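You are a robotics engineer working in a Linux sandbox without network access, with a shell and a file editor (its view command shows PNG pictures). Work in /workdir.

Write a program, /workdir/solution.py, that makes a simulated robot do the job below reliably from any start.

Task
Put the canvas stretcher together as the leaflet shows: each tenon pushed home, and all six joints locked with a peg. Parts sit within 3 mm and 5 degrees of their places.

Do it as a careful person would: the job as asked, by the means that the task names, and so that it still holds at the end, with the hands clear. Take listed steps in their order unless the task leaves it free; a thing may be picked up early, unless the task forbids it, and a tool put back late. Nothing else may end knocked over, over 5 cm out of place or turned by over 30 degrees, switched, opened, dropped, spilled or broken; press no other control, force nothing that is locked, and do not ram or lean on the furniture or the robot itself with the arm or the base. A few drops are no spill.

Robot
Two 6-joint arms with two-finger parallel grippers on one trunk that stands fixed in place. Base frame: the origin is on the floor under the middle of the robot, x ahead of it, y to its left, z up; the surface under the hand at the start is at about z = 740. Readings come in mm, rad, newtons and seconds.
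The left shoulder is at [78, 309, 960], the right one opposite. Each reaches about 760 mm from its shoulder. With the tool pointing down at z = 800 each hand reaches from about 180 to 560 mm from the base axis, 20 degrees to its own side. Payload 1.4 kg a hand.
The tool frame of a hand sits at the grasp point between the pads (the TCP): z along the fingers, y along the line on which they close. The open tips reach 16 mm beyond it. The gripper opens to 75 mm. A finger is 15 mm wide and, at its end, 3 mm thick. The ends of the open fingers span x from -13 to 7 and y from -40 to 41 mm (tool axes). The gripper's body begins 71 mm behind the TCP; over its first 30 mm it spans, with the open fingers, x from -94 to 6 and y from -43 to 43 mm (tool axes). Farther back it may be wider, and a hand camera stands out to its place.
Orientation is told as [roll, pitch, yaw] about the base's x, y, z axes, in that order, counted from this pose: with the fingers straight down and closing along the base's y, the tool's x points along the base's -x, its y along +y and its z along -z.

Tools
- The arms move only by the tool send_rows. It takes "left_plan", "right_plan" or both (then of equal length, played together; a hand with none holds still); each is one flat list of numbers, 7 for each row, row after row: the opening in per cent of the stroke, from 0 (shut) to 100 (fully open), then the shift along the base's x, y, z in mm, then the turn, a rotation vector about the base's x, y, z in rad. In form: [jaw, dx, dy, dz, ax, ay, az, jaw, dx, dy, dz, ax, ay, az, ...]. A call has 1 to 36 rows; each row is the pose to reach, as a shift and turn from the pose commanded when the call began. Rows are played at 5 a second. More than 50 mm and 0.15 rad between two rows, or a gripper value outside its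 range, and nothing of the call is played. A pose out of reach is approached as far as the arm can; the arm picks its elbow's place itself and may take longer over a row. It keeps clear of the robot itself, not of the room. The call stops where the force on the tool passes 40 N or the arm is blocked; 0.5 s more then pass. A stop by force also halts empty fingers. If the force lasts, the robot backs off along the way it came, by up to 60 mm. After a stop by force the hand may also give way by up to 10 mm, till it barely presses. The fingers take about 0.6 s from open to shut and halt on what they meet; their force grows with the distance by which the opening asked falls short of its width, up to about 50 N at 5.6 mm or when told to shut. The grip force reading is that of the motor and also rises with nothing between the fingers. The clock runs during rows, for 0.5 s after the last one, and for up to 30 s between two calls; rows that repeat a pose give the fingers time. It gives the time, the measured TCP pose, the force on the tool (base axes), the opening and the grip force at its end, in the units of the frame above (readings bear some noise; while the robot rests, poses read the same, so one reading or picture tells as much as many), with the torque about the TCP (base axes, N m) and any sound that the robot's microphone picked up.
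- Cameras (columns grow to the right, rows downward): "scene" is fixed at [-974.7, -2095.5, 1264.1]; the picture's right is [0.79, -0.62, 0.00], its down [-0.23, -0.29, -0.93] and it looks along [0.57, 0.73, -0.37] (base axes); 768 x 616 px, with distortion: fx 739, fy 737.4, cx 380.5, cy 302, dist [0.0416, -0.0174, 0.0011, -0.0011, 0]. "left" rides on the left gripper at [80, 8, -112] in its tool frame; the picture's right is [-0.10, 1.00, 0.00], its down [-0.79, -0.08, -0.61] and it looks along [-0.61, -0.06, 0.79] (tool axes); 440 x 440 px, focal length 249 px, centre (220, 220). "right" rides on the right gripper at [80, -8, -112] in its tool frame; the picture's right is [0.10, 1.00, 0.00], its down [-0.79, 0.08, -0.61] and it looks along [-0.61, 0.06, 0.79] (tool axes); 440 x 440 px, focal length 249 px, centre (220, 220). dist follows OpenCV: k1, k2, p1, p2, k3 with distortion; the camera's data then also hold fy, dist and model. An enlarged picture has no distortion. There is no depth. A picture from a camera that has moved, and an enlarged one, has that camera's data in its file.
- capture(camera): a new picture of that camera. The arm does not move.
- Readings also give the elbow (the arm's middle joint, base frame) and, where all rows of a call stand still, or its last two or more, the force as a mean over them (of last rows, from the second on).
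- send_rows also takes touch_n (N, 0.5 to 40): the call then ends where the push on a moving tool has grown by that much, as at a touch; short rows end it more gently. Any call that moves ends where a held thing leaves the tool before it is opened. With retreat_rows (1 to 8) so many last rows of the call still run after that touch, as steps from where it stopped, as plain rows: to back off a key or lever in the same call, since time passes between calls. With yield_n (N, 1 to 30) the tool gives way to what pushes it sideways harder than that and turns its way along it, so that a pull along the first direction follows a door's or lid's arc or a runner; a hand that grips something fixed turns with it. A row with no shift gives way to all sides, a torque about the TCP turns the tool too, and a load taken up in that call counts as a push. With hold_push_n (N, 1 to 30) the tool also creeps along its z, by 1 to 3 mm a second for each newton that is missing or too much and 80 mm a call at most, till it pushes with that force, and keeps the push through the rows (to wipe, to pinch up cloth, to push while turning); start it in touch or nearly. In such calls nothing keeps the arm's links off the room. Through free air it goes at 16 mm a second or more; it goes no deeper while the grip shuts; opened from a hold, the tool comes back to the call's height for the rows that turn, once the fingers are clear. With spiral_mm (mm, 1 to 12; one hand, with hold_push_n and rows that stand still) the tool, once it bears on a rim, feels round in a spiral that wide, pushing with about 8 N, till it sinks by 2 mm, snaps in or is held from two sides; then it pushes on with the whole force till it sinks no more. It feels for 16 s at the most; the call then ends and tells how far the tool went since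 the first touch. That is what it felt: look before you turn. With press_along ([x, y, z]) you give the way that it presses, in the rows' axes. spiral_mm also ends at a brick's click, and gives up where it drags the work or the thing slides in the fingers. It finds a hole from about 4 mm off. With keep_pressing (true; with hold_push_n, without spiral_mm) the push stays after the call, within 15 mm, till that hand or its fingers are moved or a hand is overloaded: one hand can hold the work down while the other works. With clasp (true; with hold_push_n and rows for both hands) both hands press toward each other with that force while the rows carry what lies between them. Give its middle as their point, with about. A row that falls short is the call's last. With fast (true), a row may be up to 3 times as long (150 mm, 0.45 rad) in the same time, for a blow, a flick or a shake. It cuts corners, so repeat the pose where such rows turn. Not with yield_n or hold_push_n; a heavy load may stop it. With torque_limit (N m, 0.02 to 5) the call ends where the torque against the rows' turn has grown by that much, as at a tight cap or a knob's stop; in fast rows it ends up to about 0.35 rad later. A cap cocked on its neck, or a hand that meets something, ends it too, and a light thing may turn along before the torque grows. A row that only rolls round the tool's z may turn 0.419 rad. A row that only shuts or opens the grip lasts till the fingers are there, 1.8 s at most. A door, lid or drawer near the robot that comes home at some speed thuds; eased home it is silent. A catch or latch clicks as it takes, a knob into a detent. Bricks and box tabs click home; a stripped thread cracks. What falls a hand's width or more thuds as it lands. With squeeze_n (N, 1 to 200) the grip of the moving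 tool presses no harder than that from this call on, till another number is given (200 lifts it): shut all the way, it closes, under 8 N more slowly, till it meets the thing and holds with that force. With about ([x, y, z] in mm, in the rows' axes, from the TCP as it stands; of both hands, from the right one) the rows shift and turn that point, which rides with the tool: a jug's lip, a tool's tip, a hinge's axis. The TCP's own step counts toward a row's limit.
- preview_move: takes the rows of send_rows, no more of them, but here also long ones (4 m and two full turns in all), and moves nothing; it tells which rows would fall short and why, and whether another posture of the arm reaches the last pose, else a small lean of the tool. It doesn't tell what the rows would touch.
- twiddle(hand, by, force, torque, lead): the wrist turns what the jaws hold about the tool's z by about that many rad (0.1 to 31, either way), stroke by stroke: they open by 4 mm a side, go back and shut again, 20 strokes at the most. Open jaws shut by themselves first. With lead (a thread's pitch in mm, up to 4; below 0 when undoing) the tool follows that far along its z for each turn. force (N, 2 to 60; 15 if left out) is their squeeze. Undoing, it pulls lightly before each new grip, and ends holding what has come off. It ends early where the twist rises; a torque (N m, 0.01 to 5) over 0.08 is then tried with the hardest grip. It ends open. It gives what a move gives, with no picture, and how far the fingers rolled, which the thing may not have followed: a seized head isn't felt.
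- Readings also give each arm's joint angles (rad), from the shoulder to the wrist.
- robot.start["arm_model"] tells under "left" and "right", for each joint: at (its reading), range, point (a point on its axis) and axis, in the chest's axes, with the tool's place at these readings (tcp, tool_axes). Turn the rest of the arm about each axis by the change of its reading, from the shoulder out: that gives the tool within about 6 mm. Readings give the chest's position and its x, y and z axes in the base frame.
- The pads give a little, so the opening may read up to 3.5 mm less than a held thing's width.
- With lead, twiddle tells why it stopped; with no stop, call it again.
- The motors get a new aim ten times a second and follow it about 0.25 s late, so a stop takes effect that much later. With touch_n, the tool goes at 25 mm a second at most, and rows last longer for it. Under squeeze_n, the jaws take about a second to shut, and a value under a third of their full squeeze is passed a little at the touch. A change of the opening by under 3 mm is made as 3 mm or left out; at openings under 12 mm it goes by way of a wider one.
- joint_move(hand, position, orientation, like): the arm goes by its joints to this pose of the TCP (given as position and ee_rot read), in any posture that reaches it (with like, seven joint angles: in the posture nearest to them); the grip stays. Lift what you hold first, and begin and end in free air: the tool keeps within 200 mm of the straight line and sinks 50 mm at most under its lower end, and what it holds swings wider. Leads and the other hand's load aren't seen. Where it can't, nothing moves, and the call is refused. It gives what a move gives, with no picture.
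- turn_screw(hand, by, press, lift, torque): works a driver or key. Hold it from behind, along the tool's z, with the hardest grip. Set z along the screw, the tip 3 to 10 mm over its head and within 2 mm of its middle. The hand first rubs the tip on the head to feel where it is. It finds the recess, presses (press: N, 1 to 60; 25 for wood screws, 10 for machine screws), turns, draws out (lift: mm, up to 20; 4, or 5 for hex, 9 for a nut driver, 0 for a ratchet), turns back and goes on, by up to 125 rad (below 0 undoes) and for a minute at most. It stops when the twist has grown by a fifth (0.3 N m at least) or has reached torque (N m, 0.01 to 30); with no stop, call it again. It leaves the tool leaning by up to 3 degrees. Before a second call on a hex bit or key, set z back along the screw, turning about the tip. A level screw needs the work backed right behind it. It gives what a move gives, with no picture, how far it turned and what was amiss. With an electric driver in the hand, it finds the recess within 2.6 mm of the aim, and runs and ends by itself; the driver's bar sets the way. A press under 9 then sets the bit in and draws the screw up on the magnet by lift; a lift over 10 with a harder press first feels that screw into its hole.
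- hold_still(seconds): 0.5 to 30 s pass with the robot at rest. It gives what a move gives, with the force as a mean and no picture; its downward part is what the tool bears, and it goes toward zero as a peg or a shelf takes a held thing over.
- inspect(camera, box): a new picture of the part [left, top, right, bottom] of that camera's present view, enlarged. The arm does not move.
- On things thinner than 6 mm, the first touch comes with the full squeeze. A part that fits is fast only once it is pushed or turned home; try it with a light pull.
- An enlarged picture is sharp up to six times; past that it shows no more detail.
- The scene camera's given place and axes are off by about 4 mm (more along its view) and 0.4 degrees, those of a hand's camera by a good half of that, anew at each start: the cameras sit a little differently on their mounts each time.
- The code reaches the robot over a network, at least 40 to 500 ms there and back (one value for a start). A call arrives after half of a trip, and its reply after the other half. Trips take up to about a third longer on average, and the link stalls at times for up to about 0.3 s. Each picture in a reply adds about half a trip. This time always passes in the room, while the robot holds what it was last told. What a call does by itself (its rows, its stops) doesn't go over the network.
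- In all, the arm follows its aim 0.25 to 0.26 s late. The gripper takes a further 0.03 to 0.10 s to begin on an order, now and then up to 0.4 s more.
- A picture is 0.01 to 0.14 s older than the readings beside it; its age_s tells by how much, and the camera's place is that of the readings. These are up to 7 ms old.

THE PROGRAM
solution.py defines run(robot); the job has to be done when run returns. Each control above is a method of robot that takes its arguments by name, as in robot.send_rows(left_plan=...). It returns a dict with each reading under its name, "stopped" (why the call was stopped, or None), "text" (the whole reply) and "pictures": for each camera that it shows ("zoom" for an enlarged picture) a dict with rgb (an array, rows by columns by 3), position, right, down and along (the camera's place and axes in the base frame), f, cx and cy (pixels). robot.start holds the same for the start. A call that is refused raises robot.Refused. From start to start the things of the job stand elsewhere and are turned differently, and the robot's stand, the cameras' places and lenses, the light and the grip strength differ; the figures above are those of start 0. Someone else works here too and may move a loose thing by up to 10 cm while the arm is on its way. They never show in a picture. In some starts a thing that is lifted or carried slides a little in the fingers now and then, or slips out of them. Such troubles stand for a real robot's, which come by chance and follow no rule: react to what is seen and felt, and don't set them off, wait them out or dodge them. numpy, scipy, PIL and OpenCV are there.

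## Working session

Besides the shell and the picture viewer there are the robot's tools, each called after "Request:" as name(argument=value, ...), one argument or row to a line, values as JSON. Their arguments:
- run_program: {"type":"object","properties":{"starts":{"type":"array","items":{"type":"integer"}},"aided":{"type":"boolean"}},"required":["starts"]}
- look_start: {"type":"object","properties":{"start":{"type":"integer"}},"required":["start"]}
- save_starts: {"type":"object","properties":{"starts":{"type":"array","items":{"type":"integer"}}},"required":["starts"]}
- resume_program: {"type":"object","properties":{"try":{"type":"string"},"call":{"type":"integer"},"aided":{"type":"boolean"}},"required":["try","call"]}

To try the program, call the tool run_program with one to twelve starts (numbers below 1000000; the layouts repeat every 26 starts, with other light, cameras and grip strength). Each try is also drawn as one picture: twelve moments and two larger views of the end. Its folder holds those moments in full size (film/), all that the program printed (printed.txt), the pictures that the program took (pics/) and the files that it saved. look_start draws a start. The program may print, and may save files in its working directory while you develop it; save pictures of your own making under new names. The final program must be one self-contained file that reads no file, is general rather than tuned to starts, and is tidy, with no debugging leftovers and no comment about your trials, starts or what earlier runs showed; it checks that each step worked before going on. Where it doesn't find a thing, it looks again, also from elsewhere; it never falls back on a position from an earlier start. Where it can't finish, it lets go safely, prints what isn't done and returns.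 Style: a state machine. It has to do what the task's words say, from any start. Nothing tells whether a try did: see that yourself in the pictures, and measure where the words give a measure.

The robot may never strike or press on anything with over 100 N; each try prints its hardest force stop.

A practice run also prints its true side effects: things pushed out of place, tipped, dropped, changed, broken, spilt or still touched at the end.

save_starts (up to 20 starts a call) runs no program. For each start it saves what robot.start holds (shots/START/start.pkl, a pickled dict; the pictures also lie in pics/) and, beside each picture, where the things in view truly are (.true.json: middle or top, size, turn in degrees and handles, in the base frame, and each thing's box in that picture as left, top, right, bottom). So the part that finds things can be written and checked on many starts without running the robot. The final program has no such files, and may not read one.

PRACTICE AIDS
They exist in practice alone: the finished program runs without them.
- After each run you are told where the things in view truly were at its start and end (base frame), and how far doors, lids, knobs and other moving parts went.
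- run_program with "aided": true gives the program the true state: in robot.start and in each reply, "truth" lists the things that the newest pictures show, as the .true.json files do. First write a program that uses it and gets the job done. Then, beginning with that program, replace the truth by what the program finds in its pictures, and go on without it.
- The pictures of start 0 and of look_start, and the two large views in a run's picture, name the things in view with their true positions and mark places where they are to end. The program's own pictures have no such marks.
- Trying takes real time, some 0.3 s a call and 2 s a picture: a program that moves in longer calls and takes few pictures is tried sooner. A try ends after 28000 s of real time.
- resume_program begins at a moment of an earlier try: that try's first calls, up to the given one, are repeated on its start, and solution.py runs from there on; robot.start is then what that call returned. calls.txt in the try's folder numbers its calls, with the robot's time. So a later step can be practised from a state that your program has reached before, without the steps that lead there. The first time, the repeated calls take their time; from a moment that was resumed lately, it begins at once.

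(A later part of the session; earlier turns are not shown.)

```bash
cd /workdir && ls dev && wc -l dev/p*.py && cat dev/p1_geom.py dev/p2_vision.py
```

```text
base.py
bright.py
build.sh
calib.py
dbg.py
ed.py
hooks.py
kin.py
lint.py
mont.py
off1.py
off2.py
old
ov.py
p1_geom.py
p2_vision.py
p3_world.py
p4_arm.py
p5_plan.py
p6_skills.py
p7_job.py
pegmap.py
pegs.sh
resume.sh
seg.sh
sum.sh
vis0.py
x1.py
x2.py
x3.py
x4.py
x5.py
x6.py
x7.py
xh.py
  142 dev/p1_geom.py
  325 dev/p2_vision.py
  297 dev/p3_world.py
  177 dev/p4_arm.py
  279 dev/p5_plan.py
  370 dev/p6_skills.py
  310 dev/p7_job.py
   36 dev/pegmap.py
 1936 total
"""Puts a canvas stretcher together with two soft arms and their hand cameras.

Models of the board, the bars and the pegs are fitted to the edges in each picture; the same fit tells how far the arms
truly are from their readings. A state machine (Job) goes through the leaflet's steps. Lengths are in mm.
"""
from collections import Counter, namedtuple
from contextlib import contextmanager, suppress
from functools import lru_cache, partial
from itertools import combinations, product

import cv2
import numpy as np
from scipy.linalg import block_diag
from scipy.ndimage import gaussian_filter
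from scipy.spatial import cKDTree
from scipy.spatial.transform import Rotation


class Setback(Exception):
    """A step did not work out."""


# ---------------------------------------------------------------- poses

UP = np.array([0.0, 0.0, 1.0])
TOOL_DOWN = np.diag([-1.0, 1.0, -1.0])


def turn(vector):
    return cv2.Rodrigues(np.asarray(vector, float))[0]


def pose(rotation, place=(0, 0, 0)):
    T = np.eye(4)
    T[:3, :3], T[:3, 3] = rotation, place
    return T


def flat(x=0.0, y=0.0, z=0.0, yaw=0.0):
    """A level pose; yaw is in degrees."""
    return pose(turn(UP * np.radians(yaw)), (x, y, z))


def yaw_of(T):
    return np.degrees(np.arctan2(T[1, 0], T[0, 0]))


def inverse(T):
    return pose(T[:3, :3].T, -T[:3, :3].T @ T[:3, 3])


def apply(T, points):
    return np.asarray(points, float) @ T[:3, :3].T + T[:3, 3]


def nudged(T, step):
    """T shifted by step[:3] and turned about its own origin by step[3:], both in the outer axes."""
    return pose(turn(step[3:]) @ T[:3, :3], T[:3, 3] + step[:3])


def shifted(T, shift):
    return pose(T[:3, :3], T[:3, 3] + shift)


def step_between(a, b):
    return np.r_[b[:3, 3] - a[:3, 3], Rotation.from_matrix(b[:3, :3] @ a[:3, :3].T).as_rotvec()]


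def distance(a, b, arm=100.0):
    """How far two poses are apart, a turn counting as the way of a point at that arm."""
    step = step_between(a, b)
    return np.linalg.norm(step[:3]) + arm * np.linalg.norm(step[3:])


def line(a, b, pace=30.0):
    """Poses from a to b, at most pace apart."""
    step = step_between(a, b)
    n = int(max(1, np.ceil(np.linalg.norm(step[:3]) / pace), np.ceil(np.linalg.norm(step[3:]) / 0.1)))
    return [nudged(a, step * (i + 1) / n) for i in range(n)]


def hand_pose(place, yaw, tilt, lean=0.0):
    """Yaw turns the hand about the vertical, tilt points it away from its camera, lean to its left (degrees)."""
    return pose(Rotation.from_euler("ZXY", [yaw, lean, -tilt], degrees=True).as_matrix() @ TOOL_DOWN, place)


def lever(offset):
    """Maps a small step of a body at one point to its step at a point lying offset farther on."""
    M = np.eye(6)
    M[:3, 3:] = np.cross(offset, np.eye(3))
    return M


def both_axes(R):
    return np.kron(np.eye(2), R)


class Chain:
    """Kinematics of an arm: a turn about the vertical, three joints that pitch, a wrist that swings and rolls."""

    AXES = np.eye(3)[[2, 1, 1, 1, 0, 2]]
    LINKS = np.array([(20, 0, 0), (0, 0, 264), (-60, 0, 245), (0, 0, 73.6), (0, 0, 0), (44, 0, 166.6)])
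    LOW = np.array([-2.5, -1.53, 0.65, -1.53, -1.53, -2.05])        # the elbow keeps well away from straight
    HIGH = np.array([2.5, 2.05, 3.05, 1.53, 1.53, 2.05])

    def __init__(self, start, side):
        points = np.array(start["arm_model"][side]["point"])
        self.base = np.r_[points[0, :2], points[1, 2]] + start["chest position"]

    def forward(self, q):
        """The tool's pose and the Jacobian."""
        R, place, points, axes = np.eye(3), self.base, [], []
        for axis, angle, link in zip(self.AXES, q, self.LINKS):
            points.append(place)
            axes.append(R @ axis)
            R = R @ turn(axis * angle)
            place = place + R @ link
        return pose(R, place), np.vstack([np.cross(axes, place - np.array(points)).T, np.transpose(axes)])

    def solve(self, T):
        """The joint angles for a tool pose; out of reach, the arm comes out stretched."""
        wrist = apply(T, -self.LINKS[5]) - self.base
        heading = np.arctan2(wrist[1], wrist[0])
        R = turn(-UP * heading) @ T[:3, :3]
        pitch = np.arctan2(R[0, 2], R[2, 2]) % (2 * np.pi)
        swing, roll = np.arctan2(-R[1, 2], np.hypot(*R[1, :2])), np.arctan2(R[1, 0], R[1, 1])
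        shoulder, upper, fore, hand = np.linalg.norm(self.LINKS[:4], axis=1)
        out, up = np.hypot(*wrist[:2]) - shoulder - hand * np.sin(pitch), wrist[2] - hand * np.cos(pitch)
        bend = np.arccos(np.clip((out ** 2 + up ** 2 - upper ** 2 - fore ** 2) / (2 * upper * fore), -1, 1))
        lift = np.arctan2(out, up) - np.arctan2(fore * np.sin(bend), upper + fore * np.cos(bend))
        elbow = bend - np.arctan2(self.LINKS[2, 0], self.LINKS[2, 2])
        return np.array([heading, lift, elbow, pitch - lift - elbow, swing, roll])

    def room(self, q):
        return min((q - self.LOW).min(), (self.HIGH - q).min())

    def bent(self, T, change):
        """What becomes of a tool pose when the joint angles change."""
        q = self.solve(T)
        return self.forward(q + change)[0] @ inverse(self.forward(q)[0]) @ T


# ---------------------------------------------------------------- the kit

BENCH_TOP = 740.0
BOARD_TOP = BENCH_TOP + 12
BOARD_HALF = np.array([160.0, 430.0])
BAR_Z = BOARD_TOP + 9
BAR_TOP = BOARD_TOP + 18
MORTISES = (-130.0, 0.0, 130.0)     # along a long bar's x; they open toward its y
HOME = 100.0                        # from a long bar's middle line to the middle of a member that is pushed home
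TENON = 32.0
SHANK = 17.0
HEAD = 7.9                          # radius
UPRIGHT = pose(turn((0, -np.pi / 2, 0)))        # a peg in a hole

BENCH, GREY, RACK, WOOD, PEG = range(5)         # what a ray can meet
WARM, BRIGHT, PLAIN, RED, HOLE = range(5)       # how an edge shows

Block = namedtuple("Block", "stuff middle half")


def ring(radius, z, n):
    angle = 2 * np.pi * np.arange(n) / n
    return np.c_[radius * np.cos(angle), radius * np.sin(angle), np.full(n, float(z))]


class Shape:
    """The blocks and holes of a thing, with points along their edges. A bar or a peg lies along its x."""

    slack = 18.0                                # the fingers that go to take it are that much wider open

    def __init__(self, height, blocks, holes=(), bore=4.2, spacing=2.0):
        self.height = height                    # of its origin, where it lies on the board
        self.blocks = [Block(stuff, np.array(middle, float), np.array(half, float)) for stuff, middle, half in blocks]
        self.holes = np.array(holes, float).reshape(-1, 3)
        points, runs, faces = [], [], []        # faces: the outward signs of the faces that meet at a point
        for (_, middle, half), a in product(self.blocks, range(3)):
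            n = max(2, round(2 * half[a] / spacing))
            for signs in product((-1.0, 1.0), repeat=2):
                faces.append(np.tile(np.insert(signs, a, 0), (n, 1)))
                points.append(middle + (faces[-1] + np.outer((2 * np.arange(n) + 1) / n - 1, np.eye(3)[a])) * half)
                runs.append(np.tile(np.eye(3)[a] * 2 * half[a] / n, (n, 1)))
        straight = sum(map(len, points))
        for middle in self.holes:
            faces.append(np.tile(UP, (20, 1)))
            points.append(middle + ring(bore, 0, 20))
            runs.append(np.cross(UP * np.pi / 10, ring(bore, 0, 20)))
        self.points, self.runs, self.faces = np.vstack(points), np.vstack(runs), np.vstack(faces)
        self.on_hole = np.arange(len(self.points)) >= straight
        self.size = np.ptp(self.points, axis=0)

    def outline(self, picture, T):
        """Edge points, the stretch of edge that each stands for, and which lie on holes."""
        return self.points, self.runs, self.on_hole

    def holds(self, points, margin):
        return np.any([(np.abs(points - middle) < half + margin).all(-1) for _, middle, half in self.blocks], axis=0)


class PegShape(Shape):
    """A round head on a round shank; the origin lies under the head."""

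    slack = 12.0
    HULLS = [apply(inverse(UPRIGHT), np.vstack(rings)) for rings in (
        (ring(HEAD, 0.5, 32), ring(HEAD, 12.3, 32), ring(6.8, 14.1, 32)),
        (ring(3.8, 0, 24), ring(3.8, 2.2 - SHANK, 24), ring(2.1, -SHANK, 24)))]

    def outline(self, picture, T):
        points, runs = [], []
        for hull in self.HULLS:
            corners = hull[cv2.convexHull(picture.project(apply(T, hull)).astype(np.float32), returnPoints=False).ravel()]
            for a, b in zip(corners, np.roll(corners, -1, 0)):
                n = max(1, int(np.linalg.norm(b - a) / 1.2))
                points += [a + (b - a) * (i + 0.5) / n for i in range(n)]
                runs += [(b - a) / n] * n
        return np.array(points), np.array(runs), np.zeros(len(points), bool)


def member_shape(half_width, half_tenon):
    tenons = [(WOOD, (x, 0, 0), (14.9, half_tenon, 3)) for x in (-94.9, 94.9)]
    tips = [(WOOD, (x, 0, 0), (1, half_tenon - 1, 1.7)) for x in (-110.8, 110.8)]
    return Shape(BAR_Z, [(WOOD, (0, 0, 0), (80, half_width, 9))] + tenons + tips, [(-97.9, 0, 3), (97.9, 0, 3)], 4.55)


SHAPES = {
    "board": Shape(BOARD_TOP, [(GREY, (0, 0, -6), (*BOARD_HALF, 6)), (RACK, (0, -390, 9), (149, 18, 9))],
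                   [(x, -390, 18) for x in range(-125, 126, 50)], spacing=3.5),
    "long bar": Shape(BAR_Z, [(WOOD, (0, 0, 0), (149.9, 20.05, 9))], [(x, 2, 9) for x in MORTISES]),
    "short bar": member_shape(20, 14),
    "brace": member_shape(14.1, 10),
    "peg": PegShape(BOARD_TOP + HEAD, [(PEG, (7, 0, 0), (7, HEAD, HEAD)), (PEG, (-8, 0, 0), (8, 3.8, 3.8))]),
}

# ---------------------------------------------------------------- pictures

MOUNTS = {"left": pose(turn(np.radians([-28.47, -31.33, 91.76])), (79.5, 7.9, -112.0)),
          "right": pose(turn(np.radians([-30.6, -27.7, 81.1])), (79.6, -7.8, -111.7))}
FINGER = np.array([(5.5, 1, 16), (-7, -0.5, 12), (-60, 0, -40), (0, 9, -7), (3, 26, -48), (6, 25, -70),
                   (-60, 20, -70)], float)
HAND_BODY = np.array(list(product((-94, 6), (-50, 50), (-240, -68))), float)
CAMERA_BOX = np.array(list(product((-19, 19), (-19, 19), (-32, 2))), float)


def finger_hulls(gap):
    return [(FINGER + [0, gap / 2, 0]) * [1, sign, 1] for sign in (-1, 1)]


class Picture:
    def __init__(self, data, plain_f, hidden):
        """The hand's own body and the convex pieces in hidden (camera frame) are masked."""
        self.rgb, self.f = data["rgb"], data["f"]
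        self.centre = np.array([data["cx"], data["cy"]]) - 0.5
        self.zoom = self.f / plain_f
        self.size = np.array(self.rgb.shape[1::-1])
        soft = cv2.GaussianBlur(self.rgb.astype(np.float32), (0, 0), 0.7)
        logs = np.log(soft + 14)
        # warmth, redness, brightness, and warmth as a plain difference
        self.channels = np.dstack([logs[..., 0] - logs[..., 2], logs[..., 0] - logs[..., 1],
                                   np.log(soft @ np.float32([0.3, 0.5, 0.2]) + 30), (soft[..., 0] - soft[..., 2]) / 255])
        mask = np.ones(self.rgb.shape[:2], np.uint8)
        mask[max(0, int(self.centre[1] + 0.31 * self.f)):] = 0
        for hull in hidden:
            front, behind = hull[hull[:, 2] > 10], hull[hull[:, 2] <= 10]
            cuts = [a + (b - a) * (a[2] - 10) / (a[2] - b[2]) for a, b in product(front, behind)]
            if len(front):
                pixels = self.project(np.vstack([front, *cuts])).clip(-2e4, 2e4)
                cv2.fillConvexPoly(mask, cv2.convexHull(pixels.astype(np.int32)), 0)
        self.free = cv2.distanceTransform(mask, cv2.DIST_L2, 3) > 2 + 2.5 * self.zoom

    def project(self, points):
        return points[..., :2] / np.maximum(points[..., 2:], 1e-3) * self.f + self.centre

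    def rays(self, pixels):
        return np.c_[(pixels - self.centre) / self.f, np.ones(len(pixels))]

    def shows(self, pixels, margin=3):
        inside = ((pixels > margin) & (pixels < self.size - 1 - margin)).all(-1)
        index = np.where(inside[..., None], pixels, 0).round().astype(int)
        return inside & self.free[index[..., 1], index[..., 0]]

    def sample(self, pixels):
        return cv2.remap(self.channels, pixels.clip(-10, 1e4).astype(np.float32), None, cv2.INTER_LINEAR,
                         borderMode=cv2.BORDER_REPLICATE)

    def red_spots(self):
        """The pixels at which something has the colour of a peg, the clearest first."""
        red = self.channels[..., 1] - 0.4 * self.channels[..., 0]
        red = (cv2.GaussianBlur(red, (0, 0), 2.5) - cv2.GaussianBlur(red, (0, 0), 20)) * self.free
        rows, columns = np.nonzero((red > 0.035) & (red == cv2.dilate(red, np.ones((15, 15)))))
        return np.c_[columns, rows][np.argsort(-red[rows, columns])]


def cast(items, rays):
    """For each ray: depth, index and stuff of the first item (shape, pose) it meets, and whether on a top face."""
    depth, who = np.full(len(rays), 1e5), np.full(len(rays), -1)
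    stuff, top = np.full(len(rays), BENCH), np.zeros(len(rays), bool)
    for index, (shape, T) in enumerate(items):
        d, o = rays @ T[:3, :3], inverse(T)[:3, 3]
        d = np.where(np.abs(d) < 1e-9, 1e-9, d).T
        for block in shape.blocks:
            t1, t2 = (block.middle - block.half - o)[:, None] / d, (block.middle + block.half - o)[:, None] / d
            near, far = np.minimum(t1, t2), np.maximum(t1, t2)
            if block.stuff == PEG:
                a = d[1] ** 2 + d[2] ** 2
                b = o[1:] @ d[1:] / a
                root = np.sqrt(np.maximum(b * b - (o[1:] @ o[1:] - block.half[1] ** 2) / a, 0))
                near[1:], far[1:] = -b - root, -b + root
            enter = near.max(0)
            hit = (enter < far.min(0)) & (enter > 0) & (enter < depth)
            depth[hit], who[hit], top[hit], stuff[hit] = enter[hit], index, (near[2] == enter)[hit], block.stuff
    return depth, who, np.where((stuff == GREY) & ~top, BENCH, stuff), top     # the board's sides are wooden


class Edges:
    """The edge points of the used items (shape, pose in the camera) that a picture should show, and where it does."""

    def __init__(self, picture, items, reach, used):
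        columns = []
        for index, (shape, T) in enumerate(items):
            points, runs, on_hole = shape.outline(picture, T)
            seen = apply(T, points)
            keep = (seen[:, 2] > 20) & picture.shows(picture.project(seen)) & used[index]
            columns.append([a[keep] for a in (np.full(len(seen), index), points, seen, runs @ T[:3, :3].T, on_hole,
                                              on_hole | (runs[:, 0] == 0))])
        owner, points, seen, runs, on_hole, across = (np.concatenate(column) for column in zip(*columns))
        pixels = picture.project(seen)
        along = picture.project(seen + runs / 2) - picture.project(seen - runs / 2)
        length = np.linalg.norm(along, axis=1) + 1e-9
        normal = along[:, ::-1] * [-1, 1] / length[:, None]
        aside = normal * np.maximum(1.2, 0.7 * picture.f / seen[:, 2:])
        depth = cast(items, picture.rays(pixels))[0]
        _, who1, stuff1, top1 = cast(items, picture.rays(pixels + aside))
        _, who2, stuff2, top2 = cast(items, picture.rays(pixels - aside))
        on_peg = np.array([isinstance(shape, PegShape) for shape, _ in items])[owner]
        grey1, grey2 = np.isin(stuff1, (GREY, RACK)), np.isin(stuff2, (GREY, RACK))
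        peg1, peg2, wood1, wood2 = stuff1 == PEG, stuff2 == PEG, stuff1 == WOOD, stuff2 == WOOD
        grazing = -seen @ items[0][1][:3, 2] < 0.35 * np.linalg.norm(seen, axis=1)
        before_leaflet = grazing & (points[:, 0] > BOARD_HALF[0] - 1) & (grey1 != grey2)
        sort, flip, weight = np.full(len(owner), -1), np.zeros(len(owner), bool), np.minimum(1, length / 5)
        for case, name, flipped, share in (
                (grey1 != grey2, WARM, grey1, np.where((wood1 & ~top1) | (wood2 & ~top2), 0.15, 1)),
                (wood1 & wood2 & (top1 != top2) & (np.where(top1, who1, who2) == owner) & (points[:, 2] > 8),
                 BRIGHT, top2, 1),
                (grey1 & grey2 & ((stuff1 != stuff2) | (top1 != top2)) & (points[:, 2] > 1), PLAIN, False, 0.3),
                (before_leaflet, PLAIN, False, 0.3),
                ((peg1 != peg2) & ~grey1 & ~grey2, RED, peg2, 1),
                (on_hole & (who1 == who2) & top1 & top2, HOLE, False, 1.5)):
            sort, flip = np.where(case, name, sort), np.where(case, flipped, flip)
            weight = np.where(case, weight * share, weight)
        keep = ((sort >= 0) & (depth > seen[:, 2] - np.where(on_peg, 3, 0.5)) & ((who1 == owner) | (who2 == owner))
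                & (on_peg | ~(peg1 | peg2)) & (on_hole == (sort == HOLE)))
        across &= sort != BRIGHT
        self.owner, self.points, self.sort, self.weight, self.across, self.pixels, self.normal = (
            a[keep] for a in (owner, points, sort, weight, across, pixels, np.where(flip[:, None], -normal, normal)))
        self.found, self.miss = np.zeros(keep.sum(), bool), np.zeros(keep.sum())
        if keep.any():
            self.match(picture, reach)

    def match(self, picture, reach):
        """Moves each point along its normal onto the nearest strong edge of its sort."""
        step = max(0.5, reach / 24)
        span = max(1 if step > 0.9 else 2, round(picture.zoom ** 0.5 / step))
        count = int(np.ceil(reach / step)) + 2 * span
        offsets = np.arange(-count, count + 1) * step
        trace = self.pixels[:, None] + offsets[:, None] * self.normal[:, None]
        side = self.normal[:, None, ::-1] * [1, -1]
        values = (picture.sample(trace) + picture.sample(trace + side) + picture.sample(trace - side)) / 3
        near, far = values[:, 3 * span:-span] - values[:, span:-3 * span], values[:, 4 * span:] - values[:, :-4 * span]
        sort = self.sort[:, None]
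        score = np.select(
            [sort == WARM, sort == PLAIN, sort == RED],
            [(far[..., 0] / 0.25).clip(0, 1) * (near[..., 0] + 3 * near[..., 3]) / 2, 1.5 * np.abs(near[..., 2]),
             (far[..., 1] / 0.1).clip(0, 1) * (2 * near[..., 1] - near[..., 2])], near[..., 2])
        score = score.clip(0) * picture.shows(trace[:, 2 * span:-2 * span], 1)
        offsets, before, here, after = offsets[2 * span + 1:-2 * span - 1], score[:, :-2], score[:, 1:-1], score[:, 2:]
        peak = (here >= before) & (here > after) & (here > 0.06)
        best = np.arange(len(here)), (np.sqrt(here) * peak * np.exp(-0.5 * (offsets / reach) ** 2)).argmax(1)
        bend = np.minimum(before[best] - 2 * here[best] + after[best], -1e-9)
        self.found = peak[best]
        self.miss = (offsets[best[1]] + step * 0.5 * (before[best] - after[best]) / bend) * self.found
        self.pixels = self.pixels + self.miss[:, None] * self.normal


class TopView:
    """A picture laid onto a level plane over the bench, to search it for footprints."""

    CELL = 3.0
    XS, YS = np.arange(180, 860, CELL), np.arange(-640, 700, CELL)

    def __init__(self, picture, camera, height, items):
        pixels = picture.project(apply(inverse(camera), self.grid(height)))
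        self.shown, self.warmth = picture.shows(pixels), picture.sample(pixels)[..., 0]
        self.on_board = np.zeros_like(self.shown)
        self.on_board[self.shown] = cast(items, picture.rays(pixels[self.shown]))[2] == GREY

    @classmethod
    def grid(cls, height):
        return np.stack(np.broadcast_arrays(cls.XS[:, None], cls.YS[None], height), -1)

    def grey(self):
        """1 where the grey of the board shows, -1 where wood does, else 0."""
        low, high = np.percentile(self.warmth[self.shown], (8, 85))
        return np.where(self.warmth < (low + high) / 2, 1.0, -1.0) * self.shown

    def wood(self):
        """1 where wood shows on the board that no known part accounts for, -1 where the board is bare, else 0."""
        if not self.on_board.any():
            return np.zeros(self.shown.shape)
        return np.where(self.warmth > np.percentile(self.warmth[self.on_board], 30) + 0.25, 1.0, -1.0) * self.on_board

    def best_places(self, evidence, footprint, yaws):
        """Where a footprint (rectangles given by their corners) covers most evidence and has least round it."""
        half = int(np.linalg.norm(footprint[..., :2], axis=-1).max() / self.CELL) + 9
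        found = []
        for yaw in yaws:
            inside = np.zeros((2 * half + 1, 2 * half + 1), np.uint8)
            for corners in apply(flat(yaw=yaw), footprint):
                cv2.fillConvexPoly(inside, (corners[:, 1::-1] / self.CELL + half).round().astype(np.int32), 1)
            gap = cv2.distanceTransform(1 - inside, cv2.DIST_L2, 3) * self.CELL
            score = cv2.filter2D(evidence.astype(np.float32), -1, np.float32(inside - 1.0 * ((gap > 6) & (gap < 22))),
                                 borderType=cv2.BORDER_CONSTANT) / inside.sum()
            for _ in range(2):
                i, j = np.unravel_index(score.argmax(), score.shape)
                found.append((score[i, j], flat(self.XS[i], self.YS[j], 0, yaw)))
                cv2.circle(score, (int(j), int(i)), 15, -1, -1)
        places = []
        for score, T in sorted(found, key=lambda item: -item[0]):
            if score > 0.15 and all(distance(T, other) > 40 for other in places):
                places.append(T)
        return places[:3]


class Relief:
    """How high the bench and the parts on it are, place by place."""

    def __init__(self, parts):
        into_eye = inverse(pose(TOOL_DOWN, (550, 0, 2e4)))
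        grid = apply(into_eye, TopView.grid(BAR_Z))
        depth = cast([(part.shape, into_eye @ part.pose) for part in parts], (grid / grid[..., 2:]).reshape(-1, 3))[0]
        self.heights = cv2.erode(np.maximum(2e4 - depth, BENCH_TOP).reshape(grid.shape[:2]), np.ones((3, 3)))

    def under(self, points):
        cells = ((points[..., :2] - (TopView.XS[0], TopView.YS[0])) / TopView.CELL).round().astype(int)
        return self.heights[cells[..., 0].clip(0, len(TopView.XS) - 1), cells[..., 1].clip(0, len(TopView.YS) - 1)]


class StrayEdges:
    """The edges in a picture that no known part accounts for, each as a complex number of twice its direction."""

    def __init__(self, picture, camera, explained):
        self.picture, self.camera = picture, camera
        down, right = np.gradient(picture.channels[..., [0, 2]], axis=(0, 1))
        square, free = ((down - 1j * right) ** 2).sum(-1), picture.free.astype(np.uint8)
        for pixel in explained.round().astype(int):
            cv2.circle(free, tuple(pixel), 2, 0, -1)
        self.field = square / (np.abs(square) + 0.04 ** 2) * free

    def support(self, points, runs, blur):
        """How well the picture shows edges that run so at these points, from -1 to 1."""
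        start, end = (self.picture.project(apply(inverse(self.camera), p)) for p in (points, points + runs))
        field = np.pad(gaussian_filter(self.field, blur), 1)
        u, v = np.moveaxis((start + 1).round().clip(0, len(field) - 1).astype(int), -1, 0)
        square = ((end - start) @ (1, 1j)) ** 2
        return (field[v, u] * square.conj()).real / (np.abs(square) + 1e-9)
```

```bash
cd /workdir && cat dev/p3_world.py
```

```text
# ---------------------------------------------------------------- what is believed about the parts and the arms

class Part:
    """A thing on the bench; T is its pose in the base frame, or in the tool frame of the hand that holds it."""

    def __init__(self, kind, block):
        self.kind, self.shape, self.block = kind, SHAPES[kind], block
        self.T, self.holder, self.lost = np.eye(4), None, True

    @property
    def pose(self):
        return self.T if self.holder is None else self.holder.pose @ self.T

    @property
    def place(self):
        return self.pose[:3, 3]

    @property
    def seen(self):
        return self.place.any()

    @property
    def level(self):
        """Its pose if it lay flat on the board."""
        return flat(*self.place[:2], self.shape.height, yaw_of(self.pose))

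    @property
    def standing(self):
        return self.pose[2, 0] > 0.9

    def hole(self, index):
        return apply(self.pose, self.shape.holes[index])

    def span(self, tool):
        """How wide it is between the fingers of a tool at that pose."""
        return self.shape.size[0 if abs(tool[:3, 1] @ self.pose[:3, 0]) > 0.7 else 1]

    def opening(self, tool):
        return self.span(tool) + self.shape.slack


def spread(shift, angle, height=0.0, lean=0.0):
    """Variances of a step: mm sideways, degrees about the vertical, mm in height, degrees about the level axes."""
    return np.diag(np.r_[shift, shift, height, np.radians([lean, lean, angle])] ** 2)


class World:
    """One Kalman filter over the parts' poses and the arms' errors, fed by the edges in pictures."""

    def __init__(self):
        self.parts, self.arms = [], []
        self.cov = np.zeros((0, 0))
        self.edges = self.good = None           # of the last picture, and which of them are where they should be

    def new_block(self, cov):
        n = len(self.cov)
        self.cov = np.pad(self.cov, (0, len(cov)))
        self.cov[n:, n:] = cov
        return slice(n, n + len(cov))

    def add(self, kind):
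        self.parts.append(Part(kind, self.new_block(np.zeros((6, 6)))))
        return self.parts[-1]

    def motion(self, thing):
        """Maps a change of the state to the step of a part or an arm, at its origin and in base axes."""
        G = np.zeros((6, len(self.cov)))
        if not isinstance(thing, Part):
            G[:, thing.block] = np.hstack([thing.jacobian, np.eye(6)])
        elif thing.holder is None:
            G[:, thing.block] = np.eye(6)
        else:
            G = lever(thing.place - thing.holder.place) @ self.motion(thing.holder)
            G[:, thing.block] = both_axes(thing.holder.pose[:3, :3])
        return G

    def remap(self, block, rows):
        F = np.eye(len(self.cov))
        F[block] = rows
        self.cov = F @ self.cov @ F.T

    def loosen(self, parts, cov, about=None):
        """The parts may have moved together by a step with this covariance (base axes)."""
        about = parts[0].place if about is None else about
        G = np.zeros((len(self.cov), 6))
        for part in parts:
            axes = np.eye(3) if part.holder is None else part.holder.pose[:3, :3].T
            G[part.block] = both_axes(axes) @ lever(part.place - about)
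        self.cov = self.cov + G @ cov @ G.T

    def set_holder(self, part, arm):
        T, G = part.pose, self.motion(part)
        if arm is not None:
            G = both_axes(arm.pose[:3, :3].T) @ (G - lever(part.place - arm.place) @ self.motion(arm))
            T = inverse(arm.pose) @ T
        self.remap(part.block, G)
        part.T, part.holder = T, arm

    def lay_flat(self, parts):
        change = parts[0].level @ inverse(parts[0].pose)
        for part in parts:
            self.set_holder(part, None)
            part.T = change @ part.T
            self.remap(part.block, np.diag([1.0, 1, 0, 0, 0, 1]) @ self.motion(part))

    def put(self, parts, T, cov):
        """Starts afresh with parts that lie together, the first of them at T."""
        change = T @ inverse(parts[0].pose)
        for part in parts:
            part.T, part.holder, part.lost = change @ part.pose, None, False
            self.remap(part.block, 0)
        self.loosen(parts, cov)

    def attach(self, part, base, T):
        """The part sits at T in the frame of the base, and is as well known as that."""
        part.T, part.holder, part.lost = base.pose @ T, None, base.lost
        self.remap(part.block, lever(part.place - base.place) @ self.motion(base))
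        self.set_holder(part, base.holder)

    def pin(self, peg, part, hole, height=0.0):
        self.attach(peg, part, flat(*part.shape.holes[hole] + UP * height) @ UPRIGHT)

    def against(self, a, b):
        """Maps a change of the state to the step of a against b, at the origin of a."""
        return self.motion(a) - lever(a.place - b.place) @ self.motion(b)

    def snapshot(self):
        return ([(part.T, part.holder, part.lost) for part in self.parts], [arm.error for arm in self.arms],
                self.cov, self.edges, self.good)

    def restore(self, snapshot, change=None):
        parts, errors, self.cov, self.edges, self.good = snapshot
        change = np.zeros(len(self.cov)) if change is None else change
        for part, (T, holder, lost) in zip(self.parts, parts):
            part.T, part.holder, part.lost = nudged(T, change[part.block]), holder, lost
        for arm, error in zip(self.arms, errors):
            arm.set_error(error + change[arm.block])

    def items(self, arm):
        """The parts in the camera's frame; lost ones are put out of its sight."""
        into_camera = inverse(arm.camera)
        return [(part.shape, flat(z=-1e4) if part.lost else into_camera @ part.pose) for part in self.parts]

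    def equations(self, arm, picture, edges):
        """For each part in view: which edges are its own, how far they miss, how that depends on its step, depth."""
        camera = arm.camera
        for index in np.unique(edges.owner):
            part, own = self.parts[index], edges.owner == index
            points, normal = apply(part.pose, edges.points[own]), edges.normal[own]
            seen = apply(inverse(camera), points)
            miss = ((edges.pixels[own] - picture.project(seen)) * normal).sum(1)
            pull = np.c_[normal, -(normal * seen[:, :2]).sum(1) / seen[:, 2]] * picture.f / seen[:, 2:] @ camera[:3, :3].T
            yield part, own, miss, np.c_[pull, np.cross(points - part.place, pull)], seen[:, 2]

    def fit(self, arm, picture, ignored=(), guess=0.0):
        """Fits the state to a picture, from as far off as the edges may be down to the finest."""
        used = [part not in ignored for part in self.parts]
        prior, n, finest = self.snapshot(), len(self.cov), 2.5 * picture.zoom ** 0.7
        reach, change, cov = 3 * finest, np.zeros(n) + guess, self.cov
        self.restore(prior, change)
        for part, _, _, J, _ in self.equations(arm, picture, Edges(picture, self.items(arm), finest, used)):
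            G = J @ self.against(part, arm)
            reach = max(reach, min(3 * np.sqrt(np.percentile((G @ self.cov * G).sum(1), 80)), 36 * picture.zoom ** 0.5))
        for reach in np.geomspace(reach, finest, int(np.log(reach / finest) / 0.55) + 2):
            edges = Edges(picture, self.items(arm), reach, used)
            trust = edges.weight * edges.found * (edges.sort != PLAIN if reach > 8 else 1)
            for _ in range(3):
                H, b = np.zeros((n, n)), np.zeros(n)
                for part, own, miss, J, depth in self.equations(arm, picture, edges):
                    noise = np.maximum(0.3 * reach, 0.6 * picture.f / depth).clip(1.0)
                    weight = trust[own] / noise ** 2 / (1 + (miss / (0.7 * noise)) ** 2)
                    G = self.against(part, arm)
                    H += G.T @ (J.T @ (J * weight[:, None])) @ G
                    b += G.T @ (J.T @ (weight * miss))
                cov = np.linalg.solve(np.eye(n) + self.cov @ H, self.cov)
                change = cov @ (b + H @ change)
                self.restore(prior, change)
        self.cov = (cov + cov.T) / 2
        tolerance = 0.9 + 0.7 * picture.zoom
        self.edges = Edges(picture, self.items(arm), 2 * tolerance, [True] * len(self.parts))
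        self.good = self.edges.found & (np.abs(self.edges.miss) < tolerance)

    def sight(self, parts, chosen=True):
        """How much of the parts' edges the last picture should show, and which share of that it does."""
        weight = self.edges.weight * np.isin(self.edges.owner, [self.parts.index(part) for part in parts]) * chosen
        return weight.sum(), weight[self.good].sum() / max(weight.sum(), 1e-6)

    def contradicted(self, parts, least=12):
        """Whether the last picture, by at least that much of their edges, shows that parts are not where believed."""
        (shown, share), (ends, share_of_ends) = self.sight(parts), self.sight(parts, self.edges.across)
        return (shown > least and share < 0.55) or (ends > 0.6 * least + 3 and share_of_ends < 0.4)

    def confirmed(self, parts):
        (shown, share), (ends, share_of_ends) = self.sight(parts), self.sight(parts, self.edges.across)
        if parts[0].kind == "board":
            return shown > 40 and share > 0.6
        if parts[0].kind == "peg":
            return shown > 18 and share > 0.75 and not self.overlaps(parts)
        return shown > 25 and share > 0.8 and ends > 5 and share_of_ends > 0.7 and not self.overlaps(parts)

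    def overlaps(self, parts):
        """Whether one of the parts, but for a tenon or a shank, would lie inside some other known part."""
        points = np.vstack([apply(part.pose, middle + np.linspace(-half, half, 20) * (1, side, 0))
                            for part in parts for _, middle, half in part.shape.blocks[:1] for side in (-1, 1)])
        return any(other.shape.holds(apply(inverse(other.pose), points), -3).any()
                   for other in self.parts if other not in parts and not other.lost)

    def find(self, arm, picture, parts, places, cov):
        """Tries parts that lie together at several places, and takes the one at which their edges show best."""
        first, before, best = parts[0], self.snapshot(), None
        for T in places:
            if first.lost:
                self.put(parts, T, cov)
                self.fit(arm, picture)
            else:
                G = self.against(first, arm)
                guess = self.cov @ G.T @ np.linalg.solve(G @ self.cov @ G.T + PLAY, step_between(first.pose, T))
                self.fit(arm, picture, [part for part in self.parts if part not in parts], guess)
            shown, share = self.sight(parts)
            score = shown * (share - 0.6) - 40 * abs(first.pose[2, 0] - T[2, 0])
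            if self.confirmed(parts) and (best is None or score > best[0]):
                best = score, self.snapshot()
            self.restore(before)
        if best is not None:
            self.restore(best[1])
        return best is not None

    def find_flat(self, arm, picture, parts):
        """Searches a picture for the board, or for parts that lie flat on it."""
        first, view = parts[0], TopView(picture, arm.camera, parts[0].shape.height, self.items(arm))
        square = np.array([(-1, -1, 0), (1, -1, 0), (1, 1, 0), (-1, 1, 0)])
        footprint = np.array([apply(inverse(first.pose) @ part.pose, middle + half * square)
                              for part in parts if part.kind != "peg" for _, middle, half in part.shape.blocks])
        if first.kind == "board":
            places, cov = view.best_places(view.grey(), footprint, range(-15, 16, 3)), spread(25, 4)
        else:
            yaws = range(0, 180 if len(parts) == 1 else 360, 6)
            places, cov = view.best_places(view.wood(), footprint, yaws), spread(8, 3)
        if first.kind == "long bar":            # its holes lie nearer to the side with the mortises
            places += [T @ flat(yaw=180) for T in places]
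        places = [shifted(T, UP * first.shape.height) for T in places]
        if first.lost and first.seen:
            places.append(first.level)
        return self.find(arm, picture, parts, places, cov)

    def peg_spots(self, arm, picture):
        """Places just over the bench toward which a picture shows what may be the head of a peg that is not known."""
        camera, rays = arm.camera, picture.rays(picture.red_spots())
        rays = rays[cast(self.items(arm), rays)[2] != PEG] @ camera[:3, :3].T
        spots = camera[:3, 3] + rays * (BAR_Z - camera[2, 3]) / np.minimum(rays[:, 2:], -1e-3)
        return [spot for spot in spots if 150 < spot[0] < 820 and abs(spot[1]) < 750][:3]

    def find_peg(self, arm, picture, peg, spot):
        """Tries a peg with its head in line with a spot: lying, standing on either end, or in a hole."""
        known = [part for part in self.parts if not part.lost]
        relief, ray = Relief(known), spot - arm.camera[:3, 3]
        stances = [(flat(yaw=yaw), HEAD) for yaw in range(0, 360, 45)] + [(inverse(UPRIGHT), 7), (UPRIGHT, SHANK + 7)]
        holes = [hole for part in known for hole in apply(part.pose, part.shape.holes)
                 if np.linalg.norm(np.cross(hole + 10 * UP - spot, ray)) < 18 * np.linalg.norm(ray)]
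        places = [flat(*hole + UP * height) @ UPRIGHT for hole, height in product(holes, (0, 6, 12))]
        for (T, height), floor in product(stances, (BENCH_TOP, BOARD_TOP, BAR_TOP)):
            head = spot + ray * (floor + height - spot[2]) / ray[2]
            if abs(relief.under(head) - floor) < 7:
                places.append(flat(*head) @ T @ flat(-7))
        return self.find(arm, picture, [peg], places, spread(4, 20, 1.5, 5))

    def find_fallen(self, parts, views, doubt):
        """Searches several views for parts that lie on or against something, within some doubt of their last place.

        A swarm of poses, each resting on what is known, is drawn toward the edges that nothing else accounts for."""
        random, first = np.random.default_rng(doubt), parts[0]
        relief = Relief([part for part in self.parts if part not in parts and part.seen])
        pieces = [(part.shape, inverse(first.pose) @ part.pose) for part in parts if part.kind != "peg"]
        points, runs, faces = (np.vstack(column) for column in zip(*(
            (apply(T, shape.points), shape.runs @ T[:3, :3].T, (shape.faces @ T[:3, :3].T).round())
            for shape, T in pieces)))
        inner = np.vstack([apply(T, shape.points * (1, share, 1)) for shape, T in pieces for share in (0, 0.5, 1)])
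        n = 40000
        swarm = np.c_[random.normal(first.place[:2], doubt, (n, 2)), np.zeros(n),
                      random.choice((0, 0, 0, 0, 30, -30, 45, -45, 90) if len(parts) == 1 else (0, 0, 5, -5), n),
                      random.choice((0, 0, 0, 4, -4, 8, -8, 12, -12), n), random.normal(yaw_of(first.pose), doubt / 3, n)]
        for blur in np.geomspace(3, 0.7, 9):
            chosen, feet = random.choice(len(points), 120), random.choice(inner, 200)
            turned = Rotation.from_euler("xyz", swarm[:, 3:], degrees=True).as_matrix().transpose(0, 2, 1)
            feet = feet @ turned + swarm[:, None, :3]
            swarm[:, 2] += (relief.under(feet) - feet[..., 2]).max(1).clip(0)
            score, edge, run = 0.0, points[chosen] @ turned + swarm[:, None, :3], runs[chosen] @ turned
            for view in views:
                eye = (view.camera[:3, 3] - swarm[:, None, :3]) @ turned.transpose(0, 2, 1)
                in_sight = ((eye - points[chosen]) * faces[chosen] > 0).any(-1)
                score = score + (view.support(edge, run, blur) * in_sight).mean(1) / len(views)
            best = swarm[np.argsort(-score)[:200]]
            swarm = random.normal(np.repeat(best, 30, 0), blur * np.array([1, 1, 1, 2.5, 0.7, 0.5]))
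        place, angles = np.split(np.median(best[:10], 0), 2)
        return pose(Rotation.from_euler("xyz", angles, degrees=True).as_matrix(), place), score.max()
```

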